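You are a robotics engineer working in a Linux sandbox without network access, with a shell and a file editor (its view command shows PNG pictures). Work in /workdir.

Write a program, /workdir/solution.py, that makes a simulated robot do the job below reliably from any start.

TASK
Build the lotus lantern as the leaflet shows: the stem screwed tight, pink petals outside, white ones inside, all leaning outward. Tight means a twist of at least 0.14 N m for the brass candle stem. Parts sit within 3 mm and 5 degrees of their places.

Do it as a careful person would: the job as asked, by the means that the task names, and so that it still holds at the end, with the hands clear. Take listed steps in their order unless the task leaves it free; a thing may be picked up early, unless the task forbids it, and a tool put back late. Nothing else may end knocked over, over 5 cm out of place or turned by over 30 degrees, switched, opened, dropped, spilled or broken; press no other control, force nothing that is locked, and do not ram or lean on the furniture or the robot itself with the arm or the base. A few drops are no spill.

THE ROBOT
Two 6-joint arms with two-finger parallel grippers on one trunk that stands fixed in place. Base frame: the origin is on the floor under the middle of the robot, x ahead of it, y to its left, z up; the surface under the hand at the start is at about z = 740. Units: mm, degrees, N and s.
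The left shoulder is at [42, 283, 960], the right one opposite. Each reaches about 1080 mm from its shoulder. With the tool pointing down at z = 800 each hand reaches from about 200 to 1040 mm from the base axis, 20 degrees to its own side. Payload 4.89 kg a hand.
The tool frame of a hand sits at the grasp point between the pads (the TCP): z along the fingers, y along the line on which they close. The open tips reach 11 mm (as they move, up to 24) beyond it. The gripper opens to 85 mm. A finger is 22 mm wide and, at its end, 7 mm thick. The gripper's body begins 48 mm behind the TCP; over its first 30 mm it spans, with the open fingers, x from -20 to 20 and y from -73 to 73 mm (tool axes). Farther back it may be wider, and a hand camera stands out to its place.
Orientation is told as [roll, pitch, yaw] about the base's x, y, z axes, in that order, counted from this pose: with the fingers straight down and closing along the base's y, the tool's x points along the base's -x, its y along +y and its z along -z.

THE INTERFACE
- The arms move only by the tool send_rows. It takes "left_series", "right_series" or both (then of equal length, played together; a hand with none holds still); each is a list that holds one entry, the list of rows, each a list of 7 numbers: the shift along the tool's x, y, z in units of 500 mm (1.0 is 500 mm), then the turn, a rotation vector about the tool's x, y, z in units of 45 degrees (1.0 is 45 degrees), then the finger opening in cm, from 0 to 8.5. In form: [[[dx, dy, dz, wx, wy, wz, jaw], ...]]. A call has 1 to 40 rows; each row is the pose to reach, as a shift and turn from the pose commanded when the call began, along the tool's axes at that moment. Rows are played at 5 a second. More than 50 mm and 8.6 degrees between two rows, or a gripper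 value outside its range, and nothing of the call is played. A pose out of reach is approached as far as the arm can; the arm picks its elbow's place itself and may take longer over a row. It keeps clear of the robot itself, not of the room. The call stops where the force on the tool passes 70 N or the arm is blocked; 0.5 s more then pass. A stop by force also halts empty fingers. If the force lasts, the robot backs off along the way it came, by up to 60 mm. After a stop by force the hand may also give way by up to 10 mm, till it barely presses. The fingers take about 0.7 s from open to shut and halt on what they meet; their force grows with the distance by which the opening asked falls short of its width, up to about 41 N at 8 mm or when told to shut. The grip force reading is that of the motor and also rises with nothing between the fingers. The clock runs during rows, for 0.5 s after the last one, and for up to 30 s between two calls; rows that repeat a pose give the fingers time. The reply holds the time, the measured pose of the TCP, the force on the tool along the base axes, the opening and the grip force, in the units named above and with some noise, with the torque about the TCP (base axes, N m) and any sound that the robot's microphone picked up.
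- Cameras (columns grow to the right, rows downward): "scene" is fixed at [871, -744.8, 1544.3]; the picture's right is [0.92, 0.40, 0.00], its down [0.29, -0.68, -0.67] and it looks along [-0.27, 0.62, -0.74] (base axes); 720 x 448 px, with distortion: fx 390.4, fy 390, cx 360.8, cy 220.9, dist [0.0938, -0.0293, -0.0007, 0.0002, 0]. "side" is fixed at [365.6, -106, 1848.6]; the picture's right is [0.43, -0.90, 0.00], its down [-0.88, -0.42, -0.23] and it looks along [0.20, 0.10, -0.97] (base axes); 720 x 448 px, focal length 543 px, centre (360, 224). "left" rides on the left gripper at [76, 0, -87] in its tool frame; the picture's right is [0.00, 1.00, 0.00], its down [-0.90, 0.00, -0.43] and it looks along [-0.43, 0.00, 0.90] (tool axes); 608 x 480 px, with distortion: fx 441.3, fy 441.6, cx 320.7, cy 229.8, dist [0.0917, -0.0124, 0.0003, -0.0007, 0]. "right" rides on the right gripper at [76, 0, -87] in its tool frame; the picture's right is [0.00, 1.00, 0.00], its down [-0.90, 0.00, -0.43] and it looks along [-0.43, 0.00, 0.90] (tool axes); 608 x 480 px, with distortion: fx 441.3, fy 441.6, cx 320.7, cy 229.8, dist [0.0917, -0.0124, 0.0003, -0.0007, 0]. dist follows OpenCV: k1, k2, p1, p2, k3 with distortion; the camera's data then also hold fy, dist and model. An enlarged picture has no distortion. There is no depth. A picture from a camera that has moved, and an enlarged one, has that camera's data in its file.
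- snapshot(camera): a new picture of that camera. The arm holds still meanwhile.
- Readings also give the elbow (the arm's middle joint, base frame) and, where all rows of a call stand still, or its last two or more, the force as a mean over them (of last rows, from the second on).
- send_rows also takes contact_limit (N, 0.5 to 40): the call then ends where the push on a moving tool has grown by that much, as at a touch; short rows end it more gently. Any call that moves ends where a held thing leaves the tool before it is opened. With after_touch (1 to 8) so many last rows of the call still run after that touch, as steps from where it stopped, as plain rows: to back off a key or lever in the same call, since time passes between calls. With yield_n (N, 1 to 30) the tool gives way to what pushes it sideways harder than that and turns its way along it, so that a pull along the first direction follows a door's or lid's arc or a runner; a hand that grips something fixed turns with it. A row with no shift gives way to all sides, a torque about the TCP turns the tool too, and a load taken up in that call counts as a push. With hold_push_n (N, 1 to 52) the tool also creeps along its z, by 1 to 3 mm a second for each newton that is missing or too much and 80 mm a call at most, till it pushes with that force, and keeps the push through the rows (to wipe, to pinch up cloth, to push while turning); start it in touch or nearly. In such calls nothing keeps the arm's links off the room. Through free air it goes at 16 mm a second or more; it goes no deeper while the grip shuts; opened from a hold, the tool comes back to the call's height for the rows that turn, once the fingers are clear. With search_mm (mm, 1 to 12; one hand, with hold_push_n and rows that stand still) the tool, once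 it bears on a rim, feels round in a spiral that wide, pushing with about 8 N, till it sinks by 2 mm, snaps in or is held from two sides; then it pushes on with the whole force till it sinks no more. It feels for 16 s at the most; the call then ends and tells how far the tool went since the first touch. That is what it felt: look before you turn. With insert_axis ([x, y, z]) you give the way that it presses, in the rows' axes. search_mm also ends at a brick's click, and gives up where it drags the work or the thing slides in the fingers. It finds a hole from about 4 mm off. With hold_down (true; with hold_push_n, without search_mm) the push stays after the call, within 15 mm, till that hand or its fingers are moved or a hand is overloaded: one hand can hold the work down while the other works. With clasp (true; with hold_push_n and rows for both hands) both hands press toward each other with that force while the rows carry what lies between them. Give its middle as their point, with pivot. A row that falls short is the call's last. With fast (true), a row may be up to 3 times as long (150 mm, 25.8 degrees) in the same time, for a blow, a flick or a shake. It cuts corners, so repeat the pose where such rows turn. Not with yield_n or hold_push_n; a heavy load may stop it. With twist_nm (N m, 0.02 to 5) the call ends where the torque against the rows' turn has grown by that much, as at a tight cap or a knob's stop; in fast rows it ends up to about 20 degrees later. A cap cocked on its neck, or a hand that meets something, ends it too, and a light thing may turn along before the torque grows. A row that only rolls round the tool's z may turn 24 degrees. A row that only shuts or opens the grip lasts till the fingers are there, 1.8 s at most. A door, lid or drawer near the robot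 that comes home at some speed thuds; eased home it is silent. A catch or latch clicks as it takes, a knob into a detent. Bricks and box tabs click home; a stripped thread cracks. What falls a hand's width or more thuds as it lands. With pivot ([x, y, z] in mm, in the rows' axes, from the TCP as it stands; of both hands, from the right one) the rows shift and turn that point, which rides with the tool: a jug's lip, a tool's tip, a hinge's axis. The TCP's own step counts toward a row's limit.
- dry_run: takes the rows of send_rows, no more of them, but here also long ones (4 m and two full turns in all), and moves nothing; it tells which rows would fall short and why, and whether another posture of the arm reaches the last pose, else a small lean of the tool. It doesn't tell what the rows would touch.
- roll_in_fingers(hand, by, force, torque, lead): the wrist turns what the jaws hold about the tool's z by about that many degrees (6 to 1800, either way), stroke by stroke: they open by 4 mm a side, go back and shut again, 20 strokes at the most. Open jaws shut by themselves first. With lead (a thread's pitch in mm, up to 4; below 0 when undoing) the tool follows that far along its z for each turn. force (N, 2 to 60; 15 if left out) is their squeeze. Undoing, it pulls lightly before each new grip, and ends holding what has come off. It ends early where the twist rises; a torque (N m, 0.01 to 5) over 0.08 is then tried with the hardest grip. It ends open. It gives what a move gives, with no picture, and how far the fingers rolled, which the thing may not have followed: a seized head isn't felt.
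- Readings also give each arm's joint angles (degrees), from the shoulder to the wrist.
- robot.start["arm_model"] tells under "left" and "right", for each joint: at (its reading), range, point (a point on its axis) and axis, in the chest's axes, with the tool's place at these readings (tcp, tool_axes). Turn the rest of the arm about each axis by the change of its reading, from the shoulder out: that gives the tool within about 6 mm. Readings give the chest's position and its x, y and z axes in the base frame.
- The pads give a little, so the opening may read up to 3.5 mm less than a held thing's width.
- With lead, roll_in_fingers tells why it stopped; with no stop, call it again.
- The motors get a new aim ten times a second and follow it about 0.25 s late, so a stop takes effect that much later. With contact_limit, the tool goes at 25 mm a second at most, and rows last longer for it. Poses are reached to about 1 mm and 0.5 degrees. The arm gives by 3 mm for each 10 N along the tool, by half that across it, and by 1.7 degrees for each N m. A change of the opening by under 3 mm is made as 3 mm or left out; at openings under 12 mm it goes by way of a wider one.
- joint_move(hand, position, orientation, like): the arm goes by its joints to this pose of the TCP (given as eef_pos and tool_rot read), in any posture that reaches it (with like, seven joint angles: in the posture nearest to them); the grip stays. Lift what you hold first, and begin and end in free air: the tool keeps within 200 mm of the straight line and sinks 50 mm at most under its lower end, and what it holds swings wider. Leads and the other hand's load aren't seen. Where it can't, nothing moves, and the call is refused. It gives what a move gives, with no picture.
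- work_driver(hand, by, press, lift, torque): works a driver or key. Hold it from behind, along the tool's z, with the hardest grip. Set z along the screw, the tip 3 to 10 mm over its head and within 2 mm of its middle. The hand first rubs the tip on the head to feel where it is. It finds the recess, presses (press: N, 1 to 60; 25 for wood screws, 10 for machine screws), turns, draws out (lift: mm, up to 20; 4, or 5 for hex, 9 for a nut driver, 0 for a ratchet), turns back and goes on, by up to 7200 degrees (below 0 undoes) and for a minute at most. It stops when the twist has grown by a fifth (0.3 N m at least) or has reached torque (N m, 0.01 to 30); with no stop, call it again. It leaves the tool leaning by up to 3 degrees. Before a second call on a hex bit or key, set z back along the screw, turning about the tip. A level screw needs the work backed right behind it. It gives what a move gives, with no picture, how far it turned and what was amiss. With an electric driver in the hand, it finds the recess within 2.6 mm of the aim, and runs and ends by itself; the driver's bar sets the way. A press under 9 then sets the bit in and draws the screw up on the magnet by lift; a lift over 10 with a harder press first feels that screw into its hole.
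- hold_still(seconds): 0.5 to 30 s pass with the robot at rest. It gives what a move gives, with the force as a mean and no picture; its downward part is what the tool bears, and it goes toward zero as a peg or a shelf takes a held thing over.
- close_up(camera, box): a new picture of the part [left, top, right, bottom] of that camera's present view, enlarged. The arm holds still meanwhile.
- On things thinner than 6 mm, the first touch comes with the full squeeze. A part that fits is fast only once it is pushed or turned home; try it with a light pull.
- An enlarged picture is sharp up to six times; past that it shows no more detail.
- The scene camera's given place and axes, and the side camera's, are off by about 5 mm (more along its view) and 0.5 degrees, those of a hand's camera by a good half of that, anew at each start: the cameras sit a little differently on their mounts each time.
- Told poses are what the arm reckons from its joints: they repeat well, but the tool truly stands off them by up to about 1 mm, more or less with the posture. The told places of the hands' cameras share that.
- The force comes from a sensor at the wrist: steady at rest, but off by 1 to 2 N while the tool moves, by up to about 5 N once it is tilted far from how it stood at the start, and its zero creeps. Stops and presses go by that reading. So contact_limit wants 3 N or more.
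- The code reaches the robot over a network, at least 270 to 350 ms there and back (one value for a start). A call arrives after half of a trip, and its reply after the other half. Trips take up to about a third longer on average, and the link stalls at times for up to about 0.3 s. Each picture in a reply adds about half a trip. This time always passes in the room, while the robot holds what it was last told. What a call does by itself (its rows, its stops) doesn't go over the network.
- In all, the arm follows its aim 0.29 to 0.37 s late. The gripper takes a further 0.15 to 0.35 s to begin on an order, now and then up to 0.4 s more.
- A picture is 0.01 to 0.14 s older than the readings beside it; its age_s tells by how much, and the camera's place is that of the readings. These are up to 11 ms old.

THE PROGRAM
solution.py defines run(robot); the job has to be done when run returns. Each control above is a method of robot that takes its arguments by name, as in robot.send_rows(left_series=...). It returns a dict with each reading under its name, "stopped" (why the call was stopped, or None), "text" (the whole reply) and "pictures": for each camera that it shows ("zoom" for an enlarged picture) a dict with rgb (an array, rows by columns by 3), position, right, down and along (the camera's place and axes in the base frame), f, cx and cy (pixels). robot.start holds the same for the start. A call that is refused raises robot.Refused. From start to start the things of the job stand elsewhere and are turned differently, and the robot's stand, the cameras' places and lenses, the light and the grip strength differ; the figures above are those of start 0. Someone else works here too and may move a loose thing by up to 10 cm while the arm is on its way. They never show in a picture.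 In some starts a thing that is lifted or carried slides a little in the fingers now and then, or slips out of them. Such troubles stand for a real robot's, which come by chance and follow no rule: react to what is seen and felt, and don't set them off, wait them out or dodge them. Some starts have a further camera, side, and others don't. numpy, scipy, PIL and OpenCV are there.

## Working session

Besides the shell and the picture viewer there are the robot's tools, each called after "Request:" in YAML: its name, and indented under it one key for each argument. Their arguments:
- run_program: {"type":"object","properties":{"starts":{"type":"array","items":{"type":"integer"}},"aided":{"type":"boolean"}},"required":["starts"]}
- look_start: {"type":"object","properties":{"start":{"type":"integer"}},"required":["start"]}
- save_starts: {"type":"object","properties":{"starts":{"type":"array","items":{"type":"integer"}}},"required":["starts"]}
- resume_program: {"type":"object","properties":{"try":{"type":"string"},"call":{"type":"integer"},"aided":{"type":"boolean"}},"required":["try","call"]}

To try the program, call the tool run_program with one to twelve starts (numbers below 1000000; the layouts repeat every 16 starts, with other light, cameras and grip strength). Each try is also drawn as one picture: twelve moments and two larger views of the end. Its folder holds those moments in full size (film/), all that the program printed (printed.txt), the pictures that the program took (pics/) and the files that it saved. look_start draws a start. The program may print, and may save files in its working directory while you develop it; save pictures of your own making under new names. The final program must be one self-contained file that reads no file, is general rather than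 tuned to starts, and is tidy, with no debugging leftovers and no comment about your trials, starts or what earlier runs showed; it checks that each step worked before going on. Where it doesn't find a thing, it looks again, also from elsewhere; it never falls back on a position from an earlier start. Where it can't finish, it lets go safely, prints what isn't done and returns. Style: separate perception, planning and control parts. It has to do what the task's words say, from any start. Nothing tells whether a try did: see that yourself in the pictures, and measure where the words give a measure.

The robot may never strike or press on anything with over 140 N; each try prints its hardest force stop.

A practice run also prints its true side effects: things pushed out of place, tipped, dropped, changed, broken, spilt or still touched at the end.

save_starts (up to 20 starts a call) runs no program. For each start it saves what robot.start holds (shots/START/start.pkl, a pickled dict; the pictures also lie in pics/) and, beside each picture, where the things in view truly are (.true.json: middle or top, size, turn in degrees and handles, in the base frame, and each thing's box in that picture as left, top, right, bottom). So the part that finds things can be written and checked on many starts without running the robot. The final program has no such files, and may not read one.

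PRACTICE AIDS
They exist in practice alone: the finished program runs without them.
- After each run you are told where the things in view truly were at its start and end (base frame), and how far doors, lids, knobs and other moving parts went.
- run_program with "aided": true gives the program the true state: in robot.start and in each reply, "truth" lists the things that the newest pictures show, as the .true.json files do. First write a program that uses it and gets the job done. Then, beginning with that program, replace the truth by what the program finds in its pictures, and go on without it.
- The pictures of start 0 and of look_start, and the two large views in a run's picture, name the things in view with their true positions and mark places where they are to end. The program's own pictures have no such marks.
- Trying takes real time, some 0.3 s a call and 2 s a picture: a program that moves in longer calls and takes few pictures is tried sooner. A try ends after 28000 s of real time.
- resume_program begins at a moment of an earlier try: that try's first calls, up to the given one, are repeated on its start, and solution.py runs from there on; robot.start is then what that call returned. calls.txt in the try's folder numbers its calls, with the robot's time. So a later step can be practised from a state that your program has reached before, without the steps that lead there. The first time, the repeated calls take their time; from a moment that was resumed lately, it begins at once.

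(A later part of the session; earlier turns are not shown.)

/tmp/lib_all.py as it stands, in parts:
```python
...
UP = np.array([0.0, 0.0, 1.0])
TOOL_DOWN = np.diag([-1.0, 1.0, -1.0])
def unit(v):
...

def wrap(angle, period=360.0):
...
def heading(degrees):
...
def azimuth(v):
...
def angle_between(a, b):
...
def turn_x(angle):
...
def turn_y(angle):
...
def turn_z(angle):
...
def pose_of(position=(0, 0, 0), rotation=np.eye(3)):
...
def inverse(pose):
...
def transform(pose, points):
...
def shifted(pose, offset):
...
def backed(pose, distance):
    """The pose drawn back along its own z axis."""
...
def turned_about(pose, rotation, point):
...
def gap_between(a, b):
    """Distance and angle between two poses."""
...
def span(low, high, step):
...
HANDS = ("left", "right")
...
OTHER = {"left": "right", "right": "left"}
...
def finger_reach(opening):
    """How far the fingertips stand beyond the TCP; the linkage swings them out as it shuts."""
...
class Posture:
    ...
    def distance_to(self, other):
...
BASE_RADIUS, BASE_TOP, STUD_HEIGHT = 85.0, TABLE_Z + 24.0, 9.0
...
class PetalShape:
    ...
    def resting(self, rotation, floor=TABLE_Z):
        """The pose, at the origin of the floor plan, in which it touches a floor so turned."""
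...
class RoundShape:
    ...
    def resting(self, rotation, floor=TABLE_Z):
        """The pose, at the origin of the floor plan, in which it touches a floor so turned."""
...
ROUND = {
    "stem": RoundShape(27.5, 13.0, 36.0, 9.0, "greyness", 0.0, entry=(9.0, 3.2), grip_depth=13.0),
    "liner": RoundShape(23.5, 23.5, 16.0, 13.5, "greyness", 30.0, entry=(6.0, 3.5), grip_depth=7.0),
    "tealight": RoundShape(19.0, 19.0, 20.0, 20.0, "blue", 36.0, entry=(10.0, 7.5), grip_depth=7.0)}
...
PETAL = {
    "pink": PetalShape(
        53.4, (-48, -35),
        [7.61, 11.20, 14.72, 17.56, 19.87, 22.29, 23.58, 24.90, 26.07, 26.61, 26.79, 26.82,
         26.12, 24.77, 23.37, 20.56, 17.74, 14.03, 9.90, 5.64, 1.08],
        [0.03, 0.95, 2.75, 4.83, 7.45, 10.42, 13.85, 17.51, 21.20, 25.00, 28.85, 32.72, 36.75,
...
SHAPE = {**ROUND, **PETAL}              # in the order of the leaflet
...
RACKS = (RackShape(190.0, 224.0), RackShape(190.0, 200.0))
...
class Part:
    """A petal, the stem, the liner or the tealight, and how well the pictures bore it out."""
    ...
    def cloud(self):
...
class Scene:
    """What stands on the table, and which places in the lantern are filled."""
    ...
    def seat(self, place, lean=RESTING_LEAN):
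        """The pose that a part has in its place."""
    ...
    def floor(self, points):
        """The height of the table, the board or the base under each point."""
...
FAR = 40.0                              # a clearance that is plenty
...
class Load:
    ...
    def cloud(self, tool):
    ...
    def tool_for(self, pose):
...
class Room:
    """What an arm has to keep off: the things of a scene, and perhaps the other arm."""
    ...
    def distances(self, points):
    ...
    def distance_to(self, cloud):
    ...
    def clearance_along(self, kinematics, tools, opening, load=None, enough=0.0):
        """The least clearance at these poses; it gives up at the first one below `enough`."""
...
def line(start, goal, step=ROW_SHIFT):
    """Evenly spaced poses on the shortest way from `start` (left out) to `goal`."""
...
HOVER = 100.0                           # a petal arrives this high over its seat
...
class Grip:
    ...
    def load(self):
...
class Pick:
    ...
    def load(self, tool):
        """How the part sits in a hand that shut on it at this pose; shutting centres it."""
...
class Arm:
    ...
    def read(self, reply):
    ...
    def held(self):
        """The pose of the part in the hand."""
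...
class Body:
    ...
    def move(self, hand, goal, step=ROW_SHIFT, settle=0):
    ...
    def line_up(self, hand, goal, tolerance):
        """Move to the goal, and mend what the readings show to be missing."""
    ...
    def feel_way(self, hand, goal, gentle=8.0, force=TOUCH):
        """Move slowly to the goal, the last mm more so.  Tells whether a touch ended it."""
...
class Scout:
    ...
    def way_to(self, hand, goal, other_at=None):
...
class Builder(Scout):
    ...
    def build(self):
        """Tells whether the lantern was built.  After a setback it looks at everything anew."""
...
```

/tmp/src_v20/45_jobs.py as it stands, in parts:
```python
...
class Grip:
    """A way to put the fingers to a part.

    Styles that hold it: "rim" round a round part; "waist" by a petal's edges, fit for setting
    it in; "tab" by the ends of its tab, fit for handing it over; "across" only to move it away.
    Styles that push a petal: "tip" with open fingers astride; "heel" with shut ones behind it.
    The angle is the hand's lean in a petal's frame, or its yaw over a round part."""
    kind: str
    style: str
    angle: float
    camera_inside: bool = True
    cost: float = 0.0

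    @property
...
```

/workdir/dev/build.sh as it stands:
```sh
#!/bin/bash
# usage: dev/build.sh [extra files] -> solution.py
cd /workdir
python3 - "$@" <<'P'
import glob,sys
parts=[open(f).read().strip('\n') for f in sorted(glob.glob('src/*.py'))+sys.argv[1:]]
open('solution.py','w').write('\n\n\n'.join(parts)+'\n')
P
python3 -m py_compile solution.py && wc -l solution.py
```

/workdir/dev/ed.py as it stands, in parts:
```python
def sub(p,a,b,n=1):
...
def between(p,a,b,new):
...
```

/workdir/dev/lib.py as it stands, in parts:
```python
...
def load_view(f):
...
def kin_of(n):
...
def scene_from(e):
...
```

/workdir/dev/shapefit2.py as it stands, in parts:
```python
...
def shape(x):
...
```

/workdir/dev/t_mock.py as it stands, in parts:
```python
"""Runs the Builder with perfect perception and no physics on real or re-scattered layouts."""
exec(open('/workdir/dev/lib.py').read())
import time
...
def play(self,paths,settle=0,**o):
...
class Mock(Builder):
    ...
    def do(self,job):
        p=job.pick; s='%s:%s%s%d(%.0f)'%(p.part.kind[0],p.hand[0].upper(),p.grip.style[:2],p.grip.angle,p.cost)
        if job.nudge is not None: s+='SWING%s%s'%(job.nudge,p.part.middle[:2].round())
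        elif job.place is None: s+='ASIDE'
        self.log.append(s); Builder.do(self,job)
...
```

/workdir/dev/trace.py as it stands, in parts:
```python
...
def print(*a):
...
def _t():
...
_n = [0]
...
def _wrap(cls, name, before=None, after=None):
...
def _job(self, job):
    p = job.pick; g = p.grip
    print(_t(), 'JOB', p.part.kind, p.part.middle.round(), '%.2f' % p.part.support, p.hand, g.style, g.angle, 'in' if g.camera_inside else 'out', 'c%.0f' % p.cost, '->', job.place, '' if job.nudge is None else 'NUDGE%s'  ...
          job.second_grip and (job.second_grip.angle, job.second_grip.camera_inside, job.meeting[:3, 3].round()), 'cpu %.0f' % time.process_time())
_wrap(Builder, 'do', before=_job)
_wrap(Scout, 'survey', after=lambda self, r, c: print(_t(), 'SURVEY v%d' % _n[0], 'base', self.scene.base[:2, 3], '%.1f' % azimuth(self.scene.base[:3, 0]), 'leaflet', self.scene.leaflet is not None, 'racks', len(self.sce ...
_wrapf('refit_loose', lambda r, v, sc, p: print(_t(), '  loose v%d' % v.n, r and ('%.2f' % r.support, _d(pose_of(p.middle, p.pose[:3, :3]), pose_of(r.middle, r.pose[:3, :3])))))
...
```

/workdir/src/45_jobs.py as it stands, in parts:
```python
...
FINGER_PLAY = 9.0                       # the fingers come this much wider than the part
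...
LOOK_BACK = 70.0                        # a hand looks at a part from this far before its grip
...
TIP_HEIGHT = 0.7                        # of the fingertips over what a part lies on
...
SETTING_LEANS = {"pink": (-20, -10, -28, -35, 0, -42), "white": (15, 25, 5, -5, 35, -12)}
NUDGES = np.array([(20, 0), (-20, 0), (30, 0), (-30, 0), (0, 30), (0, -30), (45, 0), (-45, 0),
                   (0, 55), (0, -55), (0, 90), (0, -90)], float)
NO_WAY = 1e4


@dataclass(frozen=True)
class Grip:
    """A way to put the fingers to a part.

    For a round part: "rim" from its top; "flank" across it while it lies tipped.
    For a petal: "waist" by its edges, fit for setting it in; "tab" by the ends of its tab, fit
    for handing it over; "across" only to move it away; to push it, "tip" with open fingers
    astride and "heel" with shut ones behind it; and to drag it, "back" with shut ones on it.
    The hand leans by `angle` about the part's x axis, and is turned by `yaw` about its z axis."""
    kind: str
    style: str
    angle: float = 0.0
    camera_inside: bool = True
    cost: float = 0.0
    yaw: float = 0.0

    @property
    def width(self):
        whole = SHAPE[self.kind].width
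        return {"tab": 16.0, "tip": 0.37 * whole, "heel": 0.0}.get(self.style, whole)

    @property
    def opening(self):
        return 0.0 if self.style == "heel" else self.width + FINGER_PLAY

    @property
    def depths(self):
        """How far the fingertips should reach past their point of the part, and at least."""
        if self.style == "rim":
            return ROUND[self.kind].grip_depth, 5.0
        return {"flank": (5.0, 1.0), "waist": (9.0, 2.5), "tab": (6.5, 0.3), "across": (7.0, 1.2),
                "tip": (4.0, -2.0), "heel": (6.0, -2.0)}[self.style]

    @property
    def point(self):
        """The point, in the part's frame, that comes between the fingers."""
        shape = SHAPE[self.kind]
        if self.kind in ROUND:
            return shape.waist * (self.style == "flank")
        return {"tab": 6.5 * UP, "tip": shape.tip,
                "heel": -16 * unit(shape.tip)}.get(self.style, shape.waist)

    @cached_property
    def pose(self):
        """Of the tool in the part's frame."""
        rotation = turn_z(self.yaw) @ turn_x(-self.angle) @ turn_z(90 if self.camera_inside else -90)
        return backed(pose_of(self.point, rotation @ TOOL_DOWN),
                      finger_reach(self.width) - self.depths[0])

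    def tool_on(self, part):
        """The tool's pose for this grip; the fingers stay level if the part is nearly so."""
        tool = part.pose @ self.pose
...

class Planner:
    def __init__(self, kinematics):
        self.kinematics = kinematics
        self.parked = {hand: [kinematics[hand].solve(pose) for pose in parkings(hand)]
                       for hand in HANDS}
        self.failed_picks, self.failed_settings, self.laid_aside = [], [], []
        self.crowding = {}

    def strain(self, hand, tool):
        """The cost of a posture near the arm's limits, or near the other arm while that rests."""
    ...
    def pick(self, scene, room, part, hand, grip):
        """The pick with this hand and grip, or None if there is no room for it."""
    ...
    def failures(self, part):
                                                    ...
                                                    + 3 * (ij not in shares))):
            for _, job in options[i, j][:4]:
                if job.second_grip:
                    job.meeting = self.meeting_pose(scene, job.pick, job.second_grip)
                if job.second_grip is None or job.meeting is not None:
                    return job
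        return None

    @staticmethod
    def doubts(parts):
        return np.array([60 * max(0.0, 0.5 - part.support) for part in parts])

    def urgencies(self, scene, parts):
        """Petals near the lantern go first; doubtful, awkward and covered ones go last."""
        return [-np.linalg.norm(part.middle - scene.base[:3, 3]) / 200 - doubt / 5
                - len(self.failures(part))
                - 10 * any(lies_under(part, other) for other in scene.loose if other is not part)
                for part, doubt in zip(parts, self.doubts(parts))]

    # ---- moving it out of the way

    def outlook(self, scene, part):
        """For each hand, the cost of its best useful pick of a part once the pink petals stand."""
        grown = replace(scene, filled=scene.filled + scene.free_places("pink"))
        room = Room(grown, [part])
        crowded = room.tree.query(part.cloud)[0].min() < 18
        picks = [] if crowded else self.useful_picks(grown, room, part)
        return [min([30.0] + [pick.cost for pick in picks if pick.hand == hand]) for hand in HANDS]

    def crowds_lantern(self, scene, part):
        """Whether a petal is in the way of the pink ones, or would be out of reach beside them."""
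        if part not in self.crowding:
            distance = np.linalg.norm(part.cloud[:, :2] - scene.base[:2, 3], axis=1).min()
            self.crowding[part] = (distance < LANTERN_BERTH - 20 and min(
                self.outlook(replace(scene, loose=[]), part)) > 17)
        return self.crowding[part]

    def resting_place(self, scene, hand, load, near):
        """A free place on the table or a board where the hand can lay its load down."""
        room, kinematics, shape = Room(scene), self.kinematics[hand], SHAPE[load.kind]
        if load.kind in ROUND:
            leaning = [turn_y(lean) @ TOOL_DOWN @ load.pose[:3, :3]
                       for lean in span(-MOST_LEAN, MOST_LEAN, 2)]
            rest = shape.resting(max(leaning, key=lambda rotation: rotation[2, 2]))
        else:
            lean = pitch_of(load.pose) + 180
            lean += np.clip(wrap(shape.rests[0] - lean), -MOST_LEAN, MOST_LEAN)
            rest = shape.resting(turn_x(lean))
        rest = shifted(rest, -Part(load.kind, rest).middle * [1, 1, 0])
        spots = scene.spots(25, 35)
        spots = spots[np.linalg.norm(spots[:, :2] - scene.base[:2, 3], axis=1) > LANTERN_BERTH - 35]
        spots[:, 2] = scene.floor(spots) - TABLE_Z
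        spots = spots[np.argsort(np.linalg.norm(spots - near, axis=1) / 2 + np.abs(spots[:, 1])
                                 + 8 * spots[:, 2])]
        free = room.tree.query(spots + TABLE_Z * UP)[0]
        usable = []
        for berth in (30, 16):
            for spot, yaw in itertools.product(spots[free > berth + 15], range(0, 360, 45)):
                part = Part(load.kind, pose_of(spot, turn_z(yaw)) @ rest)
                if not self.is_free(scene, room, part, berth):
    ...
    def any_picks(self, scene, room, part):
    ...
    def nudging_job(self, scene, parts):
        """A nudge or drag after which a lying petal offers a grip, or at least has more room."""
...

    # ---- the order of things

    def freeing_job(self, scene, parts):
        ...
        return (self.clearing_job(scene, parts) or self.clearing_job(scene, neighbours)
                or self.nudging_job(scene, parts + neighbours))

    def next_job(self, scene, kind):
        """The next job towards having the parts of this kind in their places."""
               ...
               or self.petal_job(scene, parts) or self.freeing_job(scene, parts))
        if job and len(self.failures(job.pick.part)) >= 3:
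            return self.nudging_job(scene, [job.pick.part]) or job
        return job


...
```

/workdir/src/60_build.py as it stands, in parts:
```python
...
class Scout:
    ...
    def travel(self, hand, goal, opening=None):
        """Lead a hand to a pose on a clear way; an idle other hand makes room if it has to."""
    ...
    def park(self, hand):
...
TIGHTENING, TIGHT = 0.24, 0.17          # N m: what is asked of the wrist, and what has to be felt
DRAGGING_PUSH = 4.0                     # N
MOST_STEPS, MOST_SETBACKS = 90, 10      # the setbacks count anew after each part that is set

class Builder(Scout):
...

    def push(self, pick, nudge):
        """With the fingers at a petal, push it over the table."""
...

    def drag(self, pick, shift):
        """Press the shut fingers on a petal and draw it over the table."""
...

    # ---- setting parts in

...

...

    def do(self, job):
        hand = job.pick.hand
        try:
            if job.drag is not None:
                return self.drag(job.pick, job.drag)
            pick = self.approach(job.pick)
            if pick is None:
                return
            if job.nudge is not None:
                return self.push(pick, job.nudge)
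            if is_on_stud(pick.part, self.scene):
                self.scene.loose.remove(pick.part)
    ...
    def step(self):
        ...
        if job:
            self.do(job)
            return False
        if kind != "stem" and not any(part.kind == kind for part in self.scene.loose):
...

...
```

```bash
cd /workdir && for s in 0 3; do grep -E "DRAGGED|Setback|none|pressed|moved|!!" runs/024_start$s/log.txt | cut -c1-150; done
```

```text
    pressed [-0.9 -0.6  5.3] -0.2 time_s: 60.9|left_eef_pos: [479.5, 450.0, 1049.6]|left_tool_rot: [0.0, -0.1, 0.2]|left_ft_force: [0.2, -0.3, 0.2]|le
    moved [-3.  -2.4  5.5] -0.3
    moved [-1.4 -0.5  0.7] -6.4
DRAGGED white 15 5 rel 30 [43.3 25.   0. ] [10.  6.  0.] (105.0, 109) (105.0, 109) v13
    pressed [-2.5  1.3 11.9] -0.5 time_s: 81.1|left_eef_pos: [479.4, 450.0, 1049.6]|left_tool_rot: [-0.1, -0.1, 0.2]|left_ft_force: [0.3, -0.3, 0.5]|l
    moved [0.2 0.3 2.6] -3.5
    moved [-1.6 -6.3 12.4] -7.6
DRAGGED white 15 10 rel 90 [ 0. 50.  0.] [1. 4. 0.] (84.0, 109) (83.0, 109) v14
    pressed [-1.1 -0.3  4.3] -0.2 time_s: 102.8|left_eef_pos: [479.5, 450.1, 1049.6]|left_tool_rot: [0.0, -0.1, 0.2]|left_ft_force: [0.1, -0.1, 0.1]|l
    moved [-0.4  0.3 -1.2] -1.7
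    moved [ 0.  -0.1 -0.2] -1.3
DRAGGED white 15 -1.5 rel 0 [50.  0.  0.] [2. 0. 0.] (152.0, 109) (153.0, 109) v15
    pressed [-1.6 -1.   6.8] -0.3 time_s: 124.2|left_eef_pos: [479.4, 450.1, 1049.6]|left_tool_rot: [0.0, -0.1, 0.2]|left_ft_force: [0.2, -0.1, 0.1]|l
    moved [-0.1 -4.1  7.2] -0.9
    moved [ 0.1 -1.2  0.6] -3.1
DRAGGED white 15 -3 rel 60 [25.  43.3  0. ] [5. 6. 0.] (170.0, 109) (171.0, 109) v16
    pressed [-0.3  0.5  3.2] -0.2 time_s: 148.5|left_eef_pos: [529.2, 11.3, 773.0]|left_tool_rot: [0.0, 35.0, 0.1]|left_ft_force: [1.4, -0.1, 4.6]|lef
    moved [-0.2 -0.5  1.1] -1.9
    moved [ 0.  -0.7  0.5] -6.0
DRAGGED white 35 5 rel 60 [25.  43.3  0. ] [3. 7. 0.] (-92.0, 109) (-94.0, 109) v17
    pressed [-1.9  0.7  8. ] -0.4 time_s: 171.5|left_eef_pos: [521.7, -119.6, 772.7]|left_tool_rot: [0.2, 35.2, 0.0]|left_ft_force: [0.5, 0.5, 9.9]|le
    moved [-0.6 -0.6 -0.3] -6.0
    moved [-5.4  0.   8.3] -7.6
DRAGGED white 35 10 rel 0 [50.  0.  0.] [1. 0. 0.] (7.0, 109) (6.0, 109) v18
    pressed [0.4 0.7 2.4] -0.2 time_s: 195.0|left_eef_pos: [480.0, 450.7, 1046.5]|left_tool_rot: [0.0, -0.1, -0.2]|left_ft_force: [0.4, -0.3, 0.5]|lef
    moved [ 0.4  1.2 -0.4] -1.0
    moved [ 0.9  0.3 -0.2] -0.8
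DRAGGED white 35 -1.5 rel 30 [43.3 25.   0. ] [3. 1. 0.] (105.0, 109) (104.0, 109) v19
    pressed [-1.2 -0.1  8.6] -0.3 time_s: 214.6|left_eef_pos: [479.9, 450.8, 1046.5]|left_tool_rot: [0.0, -0.1, -0.2]|left_ft_force: [0.6, 0.1, 0.2]|l
    moved [ 0.3 -0.4 -0.6] -3.2
    moved [ 0.3 -0.4 -0.3] -3.1
DRAGGED white 35 -3 rel 90 [ 0. 50.  0.] [0. 2. 0.] (83.0, 109) (83.0, 109) v20
    pressed [-1.3 -0.1  5.1] -0.3 time_s: 238.9|left_eef_pos: [669.4, -151.3, 770.6]|left_tool_rot: [0.0, 52.1, 59.8]|left_ft_force: [-2.2, 0.0, 4.6]|
    moved [-3.6  0.   5.6] -0.3
    moved [-3.2  0.1  5.7] -0.6
DRAGGED white 52 5 rel -60 [50.  0.  0.] [43. -4.  0.] (153.0, 109) (148.0, 109) v21
    pressed [-1.3  1.  12. ] -0.6 time_s: 263.6|left_eef_pos: [766.4, -239.7, 770.1]|left_tool_rot: [-0.4, 52.6, 119.8]|left_ft_force: [-4.4, 1.5, 10.
    moved [-4.3 -4.4 10.5] -0.7
    moved [ 0.  -0.2  3.9] -7.6
DRAGGED white 52 10 rel -60 [25.  43.3  0. ] [12.  7.  0.] (171.0, 109) (173.0, 109) v22
    pressed [-0.7  0.2  5.1] -0.3 time_s: 286.6|left_eef_pos: [540.7, 19.3, 770.0]|left_tool_rot: [0.3, 52.2, 0.5]|left_ft_force: [1.2, 0.1, 7.6]|left
    moved [-0.4 -0.4  0.3] -1.8
    moved [ 0.  -0.2 -0.5] -2.6
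DRAGGED white 52 -1.5 rel 30 [43.3 25.   0. ] [7. 8. 0.] (-94.0, 109) (-96.0, 109) v23
    pressed [-0.5  0.   9.5] -0.5 time_s: 310.4|left_eef_pos: [480.3, 450.9, 1049.3]|left_tool_rot: [-0.2, -0.1, -0.4]|left_ft_force: [0.9, -0.1, 0.2]
    moved [-0.2 -0.3  0.2] -3.4
    moved [ 0.6 -0.1  0.8] -4.0
DRAGGED white 52 -3 rel 0 [50.  0.  0.] [0. 0. 0.] (6.0, 109) (5.0, 109) v24
    pressed [-0.7 -0.3  4.4] -0.2 time_s: 66.8|left_eef_pos: [770.2, 360.5, 776.5]|left_tool_rot: [-0.1, 14.8, -0.2]|left_ft_force: [-1.1, 1.6, 6.0]|l
    moved [ 0.8 -0.3 -0.5] -2.4
    moved [ 0.2 -0.6  0.1] -7.4
DRAGGED pink 15 5 rel 150 [-43.3  25.    0. ] [1. 1. 0.] (-7.0, 48) (-7.0, 48) v13
    pressed [-1.4  0.1  8.7] -1.1 time_s: 91.2|left_eef_pos: [446.5, 332.1, 774.7]|left_tool_rot: [-0.1, 15.0, 0.2]|left_ft_force: [-1.1, 1.6, 9.9]|le
    moved [-4.7 -2.1  9.5] -0.2
    moved [-4.1 -2.1  7.2] 0.0
DRAGGED pink 15 10 rel 30 [43.3 25.   0. ] [41. 22.  0.] (123.0, 48) (121.0, 48) v14
    pressed [0.  0.8 2.7] -0.2 time_s: 113.6|left_eef_pos: [776.0, 236.1, 776.0]|left_tool_rot: [0.0, 14.9, -0.2]|left_ft_force: [0.0, 2.0, 3.8]|left_
    moved [-3.1  0.4  4.3] -0.5
    moved [-0.4  0.5  0.2] -2.4
DRAGGED pink 15 -1.5 rel 0 [50.  0.  0.] [22.  3.  0.] (180.0, 48) (-178.0, 48) v15
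    pressed [-0.5 -0.3  5.9] -0.3 time_s: 137.1|left_eef_pos: [771.2, 361.5, 775.9]|left_tool_rot: [0.1, 14.9, 0.2]|left_ft_force: [-1.2, 1.6, 7.9]|le
    moved [ 1.  -0.7  0.3] -3.0
    moved [ 1.4 -0.3 -1.1] -3.5
DRAGGED pink 15 -3 rel 150 [-43.3  25.    0. ] [-2.  0.  0.] (-7.0, 48) (-7.0, 48) v16
    pressed [ 0.1 -1.5  1. ] 0.4 time_s: 162.9|left_eef_pos: [493.5, 355.1, 775.0]|left_tool_rot: [0.1, 34.9, 60.1]|left_ft_force: [0.2, 3.3, 6.2]|lef
    moved [-2.6 -1.9  4.2] 2.4
    moved [-1.8 -1.9  2.5] 5.7
DRAGGED pink 35 5 rel -30 [43.3 25.   0. ] [28. 19.  0.] (121.0, 48) (122.0, 48) v17
    pressed [-0.7 -0.9  6.1] -0.2 time_s: 188.2|left_eef_pos: [803.5, 239.3, 773.5]|left_tool_rot: [0.0, 35.3, 90.2]|left_ft_force: [-0.6, 2.7, 11.0]|
    moved [-1.9 -3.2  5.6] 1.2
    moved [-1.7 -2.9  3.9] 1.8
DRAGGED pink 35 10 rel -30 [25.  43.3  0. ] [22. 37.  0.] (-178.0, 48) (-176.0, 48) v18
    pressed [-0.4 -0.4  5.3] -0.4 time_s: 213.9|left_eef_pos: [776.5, 362.6, 776.2]|left_tool_rot: [-0.4, 34.8, 29.7]|left_ft_force: [-0.9, 4.0, 9.5]|
    moved [0.6 0.  1. ] -1.9
    moved [ 0.3 -1.3  0.2] -1.8
DRAGGED pink 35 -1.5 rel 120 [-43.3  25.    0. ] [-1. -1.  0.] (-7.0, 48) (-6.0, 48) v19
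    pressed [-1.3 -0.2  7.8] -0.8 time_s: 236.7|left_eef_pos: [521.2, 372.8, 772.8]|left_tool_rot: [0.3, 35.0, 30.0]|left_ft_force: [-1.1, 3.9, 12.6]|
    moved [-6.1  0.2 10.5] -0.2
    moved [-5.9 -0.7  9.9] 0.2
DRAGGED pink 35 -3 rel -30 [50.  0.  0.] [47.  1.  0.] (122.0, 48) (123.0, 48) v20
    pressed [ 0.  -0.2 -0.5] 0.4 time_s: 264.0|left_eef_pos: [826.1, 276.8, 769.4]|left_tool_rot: [0.0, 52.1, 90.3]|left_ft_force: [0.5, 4.6, 5.3]|lef
    moved [ 0.5  0.7 -0.3] 2.5
    moved [0.3 0.3 0.2] 3.4
DRAGGED pink 52 5 rel 150 [-25.  -43.3   0. ] [0. 1. 0.] (-176.0, 48) (-176.0, 48) v21
    pressed [-0.1 -1.1  2.5] -0.2 time_s: 289.6|left_eef_pos: [777.3, 366.9, 774.2]|left_tool_rot: [-0.3, 52.0, 59.7]|left_ft_force: [0.0, 5.2, 10.0]|
    moved [ 1.1 -0.8 -0.5] -2.5
    moved [ 0.2 -1.1 -0.6] -5.7
DRAGGED pink 52 10 rel 90 [-43.3  25.    0. ] [-1. -1.  0.] (-6.0, 48) (-6.0, 48) v22
    pressed [ 0.  -0.2  5.2] -0.5 time_s: 314.4|left_eef_pos: [570.0, 374.6, 769.2]|left_tool_rot: [0.0, 52.0, 30.1]|left_ft_force: [0.3, 5.4, 11.1]|l
    moved [-4.6  0.1  7.8] 0.2
    moved [-4.9 -0.2 10. ] 1.0
DRAGGED pink 52 -1.5 rel -30 [50.  0.  0.] [44.  1.  0.] (123.0, 48) (124.0, 48) v23
    pressed [-2.5 -0.9  6.8] -0.5 time_s: 341.4|left_eef_pos: [825.3, 277.3, 768.2]|left_tool_rot: [-0.5, 52.1, 89.8]|left_ft_force: [-1.1, 3.6, 12.9]
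    moved [-0.4  0.4 -0.1] -4.0
    moved [-0.7  0.5 -0.2] -3.8
DRAGGED pink 52 -3 rel 150 [-25.  -43.3   0. ] [-2.  0.  0.] (-176.0, 48) (-175.0, 48) v24
```

```bash
cd /workdir && cp -r src /tmp/src_v21 && cat > /tmp/e.py <<'E'
exec(open('/workdir/dev/ed.py').read())
J='src/45_jobs.py'
between(J,'NUDGES = np.array','NO_WAY = 1e4','FINGERTIP = 9.0                         # the radius of the shut fingers, as they shove a petal\n')
sub(J,'''    for handing it over; "across" only to move it away; to push it, "tip" with open fingers
    astride and "heel" with shut ones behind it; and to drag it, "back" with shut ones on it.
''','''    for handing it over; "across" only to move it away.
''')
between(J,'''        whole = SHAPE[self.kind].width''','''    @property
    def depths''','''        return 16.0 if self.style == "tab" else SHAPE[self.kind].width

    @property
    def opening(self):
        return self.width + FINGER_PLAY

''')
between(J,'''        return {"flank": (5.0''','''    @property
    def point''','''        return {"flank": (5.0, 1.0), "waist": (9.0, 2.5), "tab": (6.5, 0.3),
                "across": (7.0, 1.2)}[self.style]

''')
between(J,'''        shape = SHAPE[self.kind]
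        if self.kind in ROUND:
            return shape.waist''','''    @cached_property
    def pose''','''        return {"rim": 0 * UP, "tab": 6.5 * UP}.get(self.style, SHAPE[self.kind].waist)

''')
between(J,'''@dataclass
class Job:''','class Planner:','''@dataclass
class Job:
    """Take a part; perhaps hand it over at a meeting pose; set it in its place, or else aside."""
    pick: Pick
    place: tuple = None
    second_grip: Grip = None
    meeting: np.ndarray = None


@dataclass
class Shove:
    """Put the shut fingers down beside a petal that no grip reaches, and push it along."""
    hand: str
    tool: np.ndarray
    shift: np.ndarray


def shoved(part, base, way):
    """How a petal lies at each point of a fingertip's way; the base doesn't yield."""
    feet = part.cloud[part.cloud[:, 2] < part.cloud[:, 2].min() + 2.5]
    centre, spread = transform(inverse(part.pose), feet.mean(axis=0)), feet.var(axis=0).sum() + 25
    heights = part.cloud[:, 2]
    for fingertip in way:
        for middle, radius, missed in 2 * [(fingertip, FINGERTIP, heights < fingertip[2] - 2),
                                           (base[:3, 3], BASE_RADIUS, heights > BASE_TOP - 4)]:
            offsets = (part.cloud - middle) * [1, 1, 0]
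            overlaps = radius - np.linalg.norm(offsets, axis=1) - FAR * missed
            touch = overlaps.argmax()
            if overlaps[touch] > 0:
                normal, pivot = unit(offsets[touch]), transform(part.pose, centre)
                lever = np.cross(part.cloud[touch] - pivot, normal)[2]
                slide = overlaps[touch] / (1 + lever ** 2 / spread)
                pose = turned_about(part.pose, turn_z(np.degrees(slide * lever / spread)), pivot)
                part = Part(part.kind, shifted(pose, slide * normal))
        yield part


def shoving_ways(scene, part):
    """Straight ways of a fingertip that begin just clear of a petal and run into it."""
    for bearing, aside in itertools.product(range(0, 360, 30), (0, -14, 14, -30, 30, -45, 45)):
        ahead, across = heading(bearing), heading(bearing + 90)
        offsets = part.cloud - part.middle - aside * across
        met = np.abs(offsets @ across) < FINGERTIP + 3
        if met.any():
            steps = np.min(offsets[met] @ ahead) - FINGERTIP - 7 + span(0, 90, 3)
            way = part.middle + aside * across + np.outer(steps, ahead)
            way[:, 2] = scene.floor(way[:1]) + TIP_HEIGHT
            yield way


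''')
between(J,'''    @staticmethod
    def can_slide''','    # ---- the order of things','''    @staticmethod
    def shoves(scene, room, part):
        """The ways of a fingertip for which a petal has room, as (room won, way, petal after it)."""
        def freedom(petal):
            return np.minimum(room.distances(petal.cloud), 60).mean()

        leeway, inset = min(3.0, room.distance_to(part.cloud) - 2), min(-25, scene.inset(part.middle))
        beside_base = Room(replace(scene, base=shifted(scene.base, [1e4, 0, 0]), filled=[],
                                   loose=scene.built + scene.loose), [part])
        found = []
        for way in shoving_ways(scene, part):
            for count, moved in enumerate(shoved(part, scene.base, way), 1):
                if count % 2 == 0 and (beside_base.distance_to(moved.cloud) < leeway
                                       or scene.inset(moved.middle) < inset):
                    break
                if count % 10 == 0:
                    found.append((freedom(moved) - freedom(part), way[:count], moved))
        return sorted(found, key=lambda shove: -shove[0])

    def shove_along(self, whole, room, way):
        """The steepest hand that can go this way with an edge of its shut fingers, or None."""
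        for lean, bearing, hand in itertools.product((0, 20, -20, 35, 50), range(0, 360, 30), HANDS):
            rotation = turn_z(bearing) @ turn_y(lean) @ TOOL_DOWN
            edge = rotation @ [-11 * np.sign(lean), 0, finger_reach(0)]
            tools = [pose_of(point - edge, rotation) for point in way[::-3]]
            start = pose_of(way[0] - edge, rotation)
            if (self.strain(hand, start) < 3 and all(
                    place.clearance_along(self.kinematics[hand], poses, 0, enough=2) >= 2
                    for place, poses in ((whole, [backed(start, back) for back in (0, 25, LOOK_BACK)]),
                                         (room, tools + [backed(tools[0], LOOK_BACK)])))):
                return Shove(hand, start, way[-1] - way[0])
        return None

    def shoving_job(self, scene, parts):
        """A shove after which one of the lying petals offers a grip, or at least has more room."""
        second_best, most_room = None, 2.0
        for part in parts:
            if part.kind in ROUND or part.pose[2, 2] > 0.93:
                continue
            whole, room = Room(scene), Room(scene, [part])
            ways = ((gain, self.shove_along(whole, room, way), moved)
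                    for gain, way, moved in self.shoves(scene, room, part))
            for gain, shove, moved in itertools.islice((way for way in ways if way[1]), 20):
                if any(pick.cost < 14 for pick in self.any_picks(scene, room, moved)):
                    return shove
                if gain > most_room:
                    second_best, most_room = shove, gain
        return second_best

''')
sub(J,'self.nudging_job(scene, parts + neighbours)','self.shoving_job(scene, parts + neighbours)')
sub(J,'''        if job and len(self.failures(job.pick.part)) >= 3:
            return self.nudging_job(''','''        if isinstance(job, Job) and len(self.failures(job.pick.part)) >= 3:
            return self.shoving_job(''')
B='src/60_build.py'
between(B,'    def push(self','    # ---- setting parts in','''    def shove(self, job):
        """Feel for the table with the shut fingers, then push along just over it."""
        hand, arm = job.hand, self.arms[job.hand]
        self.outdated = True
        self.park(OTHER[hand])
        self.travel(hand, backed(job.tool, LOOK_BACK), 0.0)
        self.body.line_up(hand, backed(job.tool, 20), tolerance=1.0)
        if self.body.feel_way(hand, backed(job.tool, -5)):
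            self.body.move(hand, shifted(arm.aim, 1.5 * UP))
        self.body.play({hand: line(arm.aim, shifted(arm.aim, job.shift), 3)}, contact_limit=6)
        self.body.move(hand, shifted(arm.aim, -4 * unit(job.shift)))
        self.body.move(hand, backed(arm.aim, LOOK_BACK), step=12)

''')
sub(B,'''            if job.drag is not None:
                return self.drag(job.pick, job.drag)
''','')
sub(B,'''            if job.nudge is not None:
                return self.push(pick, job.nudge)
''','')
sub(B,'''DRAGGING_PUSH = 4.0                     # N
''','')
sub(B,'''            self.do(job)
            return False''','''            (self.shove if isinstance(job, Shove) else self.do)(job)
            return False''')
sub('dev/trace.py',"'' if job.nudge is None else 'NUDGE%s' % job.nudge, '' if job.drag is None else 'DRAG%s' % job.drag,","")
sub('dev/trace.py',"_wrap(Builder, 'do', before=_job)","_wrap(Builder, 'do', before=_job)\n_wrap(Builder, 'shove', before=lambda self, j: print(_t(), 'JOB shove', j.hand, j.tool[:3, 3], 'lean %.0f' % angle_between(j.tool[:3, 2], -UP), j.shift, 'cpu %.0f' % time.process_time()))")
between('dev/t_mock.py','    def push(self','    def do(self','''    def shove(self,job):
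        Builder.shove(self,job); R=job.tool[:3,:3]; tip=min((transform(job.tool,[x,0,finger_reach(0)]) for x in (0,-11,11)),key=lambda p:round(p[2],2))
        part=min((p for p in self.scene.loose if p.kind in PETAL),key=lambda p:cdist(p.cloud[:,:2],[(tip+.2*job.shift)[:2]]).min())
        moved=list(shoved(part,self.scene.base,tip+np.outer(span(0,1,3/np.linalg.norm(job.shift)),job.shift)))[-1]
        self.log.append('SWING%s%s>%s/%.0f'%(part.kind[0],part.middle[:2].round(),moved.middle[:2].round(),angle_between(R[:,2],-UP))); self.scene.loose.remove(part); self.scene.loose.append(moved)
''')
sub('dev/t_mock.py','''        if job.nudge is not None: s+='SWING%s%s'%(job.nudge,p.part.middle[:2].round())
        elif job''','        if job')
E
python3 /tmp/e.py; cat > /tmp/d.py <<'E'
exec(open('/workdir/dev/lib.py').read())
import time
v,e,sc=load_view('/workdir/runs/022_start0/v298')+(0,); sc=scene_from(e)
pl=Planner(kin_of(0)); rng=np.random.default_rng(0); first=sc.loose[0]
for i in range(41):
    while True:
        a=rng.uniform(90,270); r=rng.uniform(100,150)
        pose=PETAL['white'].resting(turn_z(rng.uniform(0,360))@turn_x(109)); p=Part('white',pose)
        p=Part('white',shifted(pose,(sc.base[:3,3]+r*heading(a)-p.middle)*[1,1,0]))
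        if Room(replace(sc,loose=[])).distance_to(p.cloud)>0: break
    if i==0: p=first
    out=[]; t0=time.time(); head='%.0f %.0f rel yaw %.0f'%(a,r,wrap(azimuth(p.middle-p.pose[:3,3])-a))
    for k in range(4):
        sc.loose=[p]; j=pl.next_job(sc,'white')
        if not isinstance(j,Shove): out.append(j and j.pick.grip.style); break
        tip=min((transform(j.tool,[x,0,finger_reach(0)]) for x in (0,-11,11)),key=lambda p:round(p[2],2))
        p=list(shoved(p,sc.base,tip+np.outer(span(0,1,3/np.linalg.norm(j.shift)),j.shift)))[-1]
        out.append('shove%.0f/%.0f r%.0f'%(np.linalg.norm(j.shift),angle_between(j.tool[:3,2],-UP),np.linalg.norm((p.middle-sc.base[:3,3])[:2])))
    if len(out)>1 or not out[0]: print(head,out,'%.1fs'%(time.time()-t0),flush=True)
E
OMP_NUM_THREADS=1 timeout 560 python3 /tmp/d.py
```

```text
205 113 rel yaw -22 ['shove87/50 r184', 'tab'] 3.3s
258 141 rel yaw 13 ['shove87/35 r167', 'across'] 4.5s
201 119 rel yaw 68 ['shove87/50 r164', 'shove57/0 r181', 'tab'] 24.7s
214 119 rel yaw 105 ['shove87/50 r151', 'tab'] 4.9s
177 144 rel yaw 69 ['shove57/50 r181', 'across'] 2.3s
250 111 rel yaw -116 ['shove87/50 r143', 'tab'] 4.3s
151 108 rel yaw -78 ['shove27/50 r121', 'shove27/35 r124', 'tab'] 51.2s
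169 148 rel yaw -79 ['shove57/50 r196', 'tab'] 3.3s
167 131 rel yaw 102 ['shove87/50 r169', 'tab'] 2.9s
261 123 rel yaw -78 ['shove57/50 r139', 'tab'] 9.3s
257 148 rel yaw 18 ['shove87/35 r184', 'tab'] 1.9s
245 149 rel yaw 9 ['shove87/50 r180', 'tab'] 2.4s
238 124 rel yaw 116 ['shove87/35 r156', 'tab'] 5.3s
187 122 rel yaw 58 ['shove87/50 r178', 'across'] 3.2s
152 122 rel yaw 106 ['shove87/35 r157', 'tab'] 1.9s
250 111 rel yaw 65 ['shove87/50 r163', 'across'] 1.9s
164 141 rel yaw -29 ['shove87/50 r191', 'tab'] 2.3s
178 149 rel yaw 11 ['shove87/50 r196', 'tab'] 2.7s
146 113 rel yaw 75 ['shove27/50 r121', None] 67.8s
269 116 rel yaw 67 ['shove87/50 r120', 'tab'] 16.2s
248 141 rel yaw -98 ['shove87/35 r165', 'tab'] 5.5s
263 146 rel yaw -83 ['shove27/35 r156', 'tab'] 3.3s
245 112 rel yaw 76 ['shove87/50 r146', 'shove87/20 r192', 'across'] 40.0s
161 146 rel yaw -49 ['shove87/50 r203', 'tab'] 2.1s
194 110 rel yaw -95 ['shove87/50 r123', 'tab'] 9.4s
194 130 rel yaw 62 ['shove87/50 r181', 'tab'] 2.2s
228 146 rel yaw 88 ['shove57/35 r184', 'tab'] 2.4s
177 141 rel yaw -50 ['shove57/50 r182', 'tab'] 3.4s
```

```bash
cd /workdir && A=$(for n in 0 1 2 3 4 5 6 7; do echo -n "$n:1 $n:2 "; done); Bq=$(for n in 8 9 10 11 12 13 14 15; do echo -n "$n:1 $n:2 "; done); (OMP_NUM_THREADS=1 timeout 1500 python3 dev/t_mock.py 7 $A > /tmp/m1.txt 2>&1 & OMP_NUM_THREADS=1 timeout 1500 python3 dev/t_mock.py $Bq > /tmp/m2.txt 2>&1; wait); cat /tmp/m1.txt /tmp/m2.txt | cut -c1-500
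```

```text
7 0 OK 42s jobs 20 rows 2029 SWINGp[520. 459.]>[531. 481.]/0 
0 1 OK 25s jobs 15 rows 1724  
0 2 OK 27s jobs 17 rows 1886  
1 1 OK 29s jobs 18 rows 1888  
1 2 OK 34s jobs 17 rows 1860  
2 1 OK 32s jobs 17 rows 1758  
2 2 OK 22s jobs 17 rows 1743  
3 1 OK 24s jobs 17 rows 1723  
3 2 OK 41s jobs 18 rows 1806  
4 1 OK 31s jobs 19 rows 1975  
4 2 OK 55s jobs 18 rows 1912  
5 1 OK 28s jobs 17 rows 1731  
5 2 OK 35s jobs 16 rows 1606  
6 1 OK 32s jobs 16 rows 1678  
6 2 OK 28s jobs 16 rows 1658  
7 1 OK 32s jobs 19 rows 1939  
7 2 OK 33s jobs 21 rows 2027 SWINGp[540. 152.]>[621. 136.]/0 
8 1 OK 51s jobs 18 rows 1838  
8 2 OK 27s jobs 19 rows 1943 SWINGp[624. 109.]>[581.  84.]/20 SWINGw[820. -54.]>[839. -33.]/50 <<Setback: the right hand has no clear way.>> 
9 1 OK 23s jobs 17 rows 1740  
9 2 OK 29s jobs 16 rows 1661  
10 1 OK 26s jobs 17 rows 1733  
10 2 OK 23s jobs 18 rows 1805 SWINGw[ 810. -133.]>[824. -64.]/0 
11 1 OK 24s jobs 17 rows 1616  
11 2 OK 22s jobs 16 rows 1632  
12 1 OK 31s jobs 18 rows 1972  
12 2 OK 21s jobs 15 rows 1671  
13 1 OK 26s jobs 16 rows 1647  
13 2 OK 23s jobs 15 rows 1631  
14 1 OK 30s jobs 18 rows 1849  
14 2 OK 21s jobs 15 rows 1635  
15 1 OK 40s jobs 17 rows 1885  
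15 2 OK 21s jobs 16 rows 1716  
```

```bash
cd /workdir && awk '$2>1040 && $2<1056' runs/022_start3/calls.txt; grep -n -A3 "^1047 JOB" runs/022_start3/log.txt; cat > dev/resume.py <<'E'
# dev: carry on from a saved moment
def _resume(robot, n, pkl):
    st = pickle.load(open('/workdir/shots/%d/start.pkl' % n, 'rb'))
    robot.start = {**st, **robot.start, 'pictures': st['pictures']}
    b = Builder(robot); e = pickle.load(open(pkl, 'rb'))[1]; d = e['scene']
    b.scene = Scene(d['base'], d['leaflet'], [(RACKS[i], p) for i, p in d['racks']], [Part(*p) for p in d['loose']], list(d['filled']), d['ground'])
    for h in HANDS: b.arms[h].mount = e['arms'][h][2]
    return b
E
cat > dev/z3.py <<'E'
_RADII = [125, 105, 115, 85, 135, 70]
_set = Builder.set_petal
def _drop(self, hand, place):
    if not _RADII: return _set(self, hand, place)
    r = _RADII.pop(0); arm = self.arms[hand]
    self.park(OTHER[hand])
    path = self.way_to(hand, arm.load.tool_for(shifted(self.scene.seat(place, lean=0), HOVER * UP)))
    if not path: return _set(self, hand, place)
    fine = [p for a, b in zip([arm.aim] + path, path) for p in line(a, b, 6)]
    dist = [np.linalg.norm((Part('white', p @ arm.load.pose).middle - self.scene.base[:3, 3])[:2]) for p in fine]
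    k = next((i for i, d in enumerate(dist) if d < r), len(fine) - 1)
    self.body.play({hand: fine[:k + 1][::-3][::-1] if max(gap_between(a, b)[1] for a, b in zip(fine, fine[3:])) < 8.3 else fine[:k + 1]})
    print(_t(), 'INJECT', r, Part('white', arm.held).middle, 'pitch %.0f' % angle_between(arm.held[:3, 2], UP))
    arm.opening = min(85, arm.width + 25)
    self.body.move(hand, arm.aim, settle=3)
Builder.set_petal = _drop
def _truth(self, r, c):
    for t in self.body.robot.snapshot(camera='scene').get('truth', []):
        d = np.linalg.norm(np.array(t['centre'][:2]) - self.scene.base[:2, 3])
        if 'white' in t['name'] and d < 260: print('      truth', t['centre'], t['yaw'], t.get('tilt'), 'r%.0f' % d)
    for p in self.scene.loose:
        if np.linalg.norm((p.middle - self.scene.base[:3, 3])[:2]) < 260: print('      found', p.kind, transform(p.pose, [0, 10.75, 46.5]), '%.0f %.0f %.2f' % (azimuth(p.pose[:3, 0]), angle_between(p.pose[:3, 2], UP), p.support))
_wrap(Scout, 'survey', after=_truth)
_wrap(Scout, 'look_round', after=lambda self, r, c, spot, *a: print(_t(), '  round v%d' % _n[0], spot, len(r)))
MOST_SETBACKS = 12
_step = Builder.step
def _limited(self):
    global MOST_SETBACKS
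    try: r = _step(self); _limited.n = 0; return r
    except Setback as s:
        _limited.n = getattr(_limited, 'n', 0) + ('to be had' in str(s) or "isn't where" in str(s))
        if _limited.n >= 2: MOST_SETBACKS = 0
        raise
Builder.step = _limited
def run(robot):
    b = _resume(robot, 3, '/workdir/runs/022_start3/v138.pkl'); print('filled', b.scene.filled)
    print('The end', b.build())
E
python3 - <<'E'
exec(open('/workdir/dev/lib.py').read())
for n in range(134,141):
    v,e=load_view('/workdir/runs/022_start3/v%03d'%n); print(n,e['t'],len(e['scene']['filled']))
E
```

```text
430 1041.1 s send_rows
431 1042.3 s send_rows
432 1044.3 s send_rows
433 1046.6 s send_rows
434 1047.0 s close_up
435 1055.7 s send_rows
193:1047 JOB white [ 764. -362.  800.] 0.77 right waist -12 in c6 -> ('white', 5)  None cpu 154
194-1056   loose v138 ('0.85', '[-0.9  0.4 -0.2] [-0.2  0.3 -0.6]')
195-1062   reach [ 0.2 -0.1 -0.3] tips 29.8
196-1064   grasp right 41.7 36.6
134 1014.1 8
135 1028.6 8
136 1033.9 8
137 1046.6 9
138 1055.7 9
139 1075.5 9
140 1075.5 9
```

```bash
cd /workdir && dev/build.sh dev/trace.py dev/resume.py dev/z3.py
```

```text
3088 solution.py
```

Request:
resume_program:
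  try: "022_start3"
  call: 434
  aided: true

```text
start 3: the program ran to its end; ended at 2224 s after 424 calls; force stops 0; side effects: none; picture: runs/025_start3/film.png
truly, at the start (base frame, mm): lantern base middle [647.0, -65.0, 756.0], turned -90.0 degrees; amber glass liner middle [484.0, -10.0, 748.0], turned 127.0 degrees; tall tealight middle [555.0, 64.0, 750.0], turned -69.0 degrees; pink petal middle [571.0, 306.0, 781.0], turned -90.0 degrees; pink petal middle [463.0, 338.0, 742.0], turned 123.0 degrees; pink petal middle [536.0, 230.0, 752.0], turned -62.0 degrees; pink petal middle [774.0, 349.0, 742.0], turned -7.0 degrees; pink petal middle [781.0, 249.0, 742.0], turned 180.0 degrees; pink petal middle [699.0, 125.0, 752.0], turned 28.0 degrees; white petal middle [472.0, -100.0, 746.0], turned 97.0 degrees; white petal middle [440.0, -181.0, 746.0], turned -92.0 degrees; white petal middle [544.0, -539.0, 746.0], turned -94.0 degrees; white petal middle [498.0, -272.0, 746.0], turned -107.0 degrees; white petal middle [762.0, -362.0, 792.0], turned -86.0 degrees; white petal middle [643.0, -232.0, 751.0], turned -27.0 degrees; brass candle stem middle [510.0, -393.0, 758.0], turned 23.0 degrees
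truly, at the end (base frame, mm): lantern base middle [647.0, -65.0, 756.0], turned -93.0 degrees; amber glass liner middle [647.0, -65.0, 802.0], turned 127.0 degrees; tall tealight middle [648.0, -65.0, 810.0], turned -93.0 degrees; pink petal middle [652.0, 37.0, 787.0], turned -3.0 degrees; pink petal middle [555.0, -111.0, 787.0], turned 117.0 degrees; pink petal middle [641.0, -167.0, 787.0], turned 177.0 degrees; pink petal middle [738.0, -19.0, 787.0], turned -63.0 degrees; pink petal middle [732.0, -121.0, 787.0], turned -123.0 degrees; pink petal middle [561.0, -9.0, 787.0], turned 57.0 degrees; white petal middle [603.0, -82.0, 770.0], turned -166.0 degrees; white petal middle [471.0, 28.0, 744.0], turned 2.0 degrees; white petal middle [674.0, -96.0, 768.0], turned -53.0 degrees; white petal middle [583.0, -182.0, 744.0], turned 158.0 degrees; white petal middle [726.0, -220.0, 746.0], turned 76.0 degrees; white petal middle [623.0, -8.0, 765.0], turned 173.0 degrees; brass candle stem middle [647.0, -65.0, 782.0], turned -30.0 degrees
1096 Setback: the white petal left the right hand.
1178 Setback: the white petal left the left hand.
1292 Setback: the white petal left the right hand.
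1436 Setback: the white petal left the left hand.
1586 Setback: the white petal left the left hand.
1723 Setback: the white petal isn't where it was.
1908 Setback: the left hand has no clear way.
2084 Setback: the white petal left the left hand.
2223 Setback: the white petal isn't where it was.
2223 The end False
```

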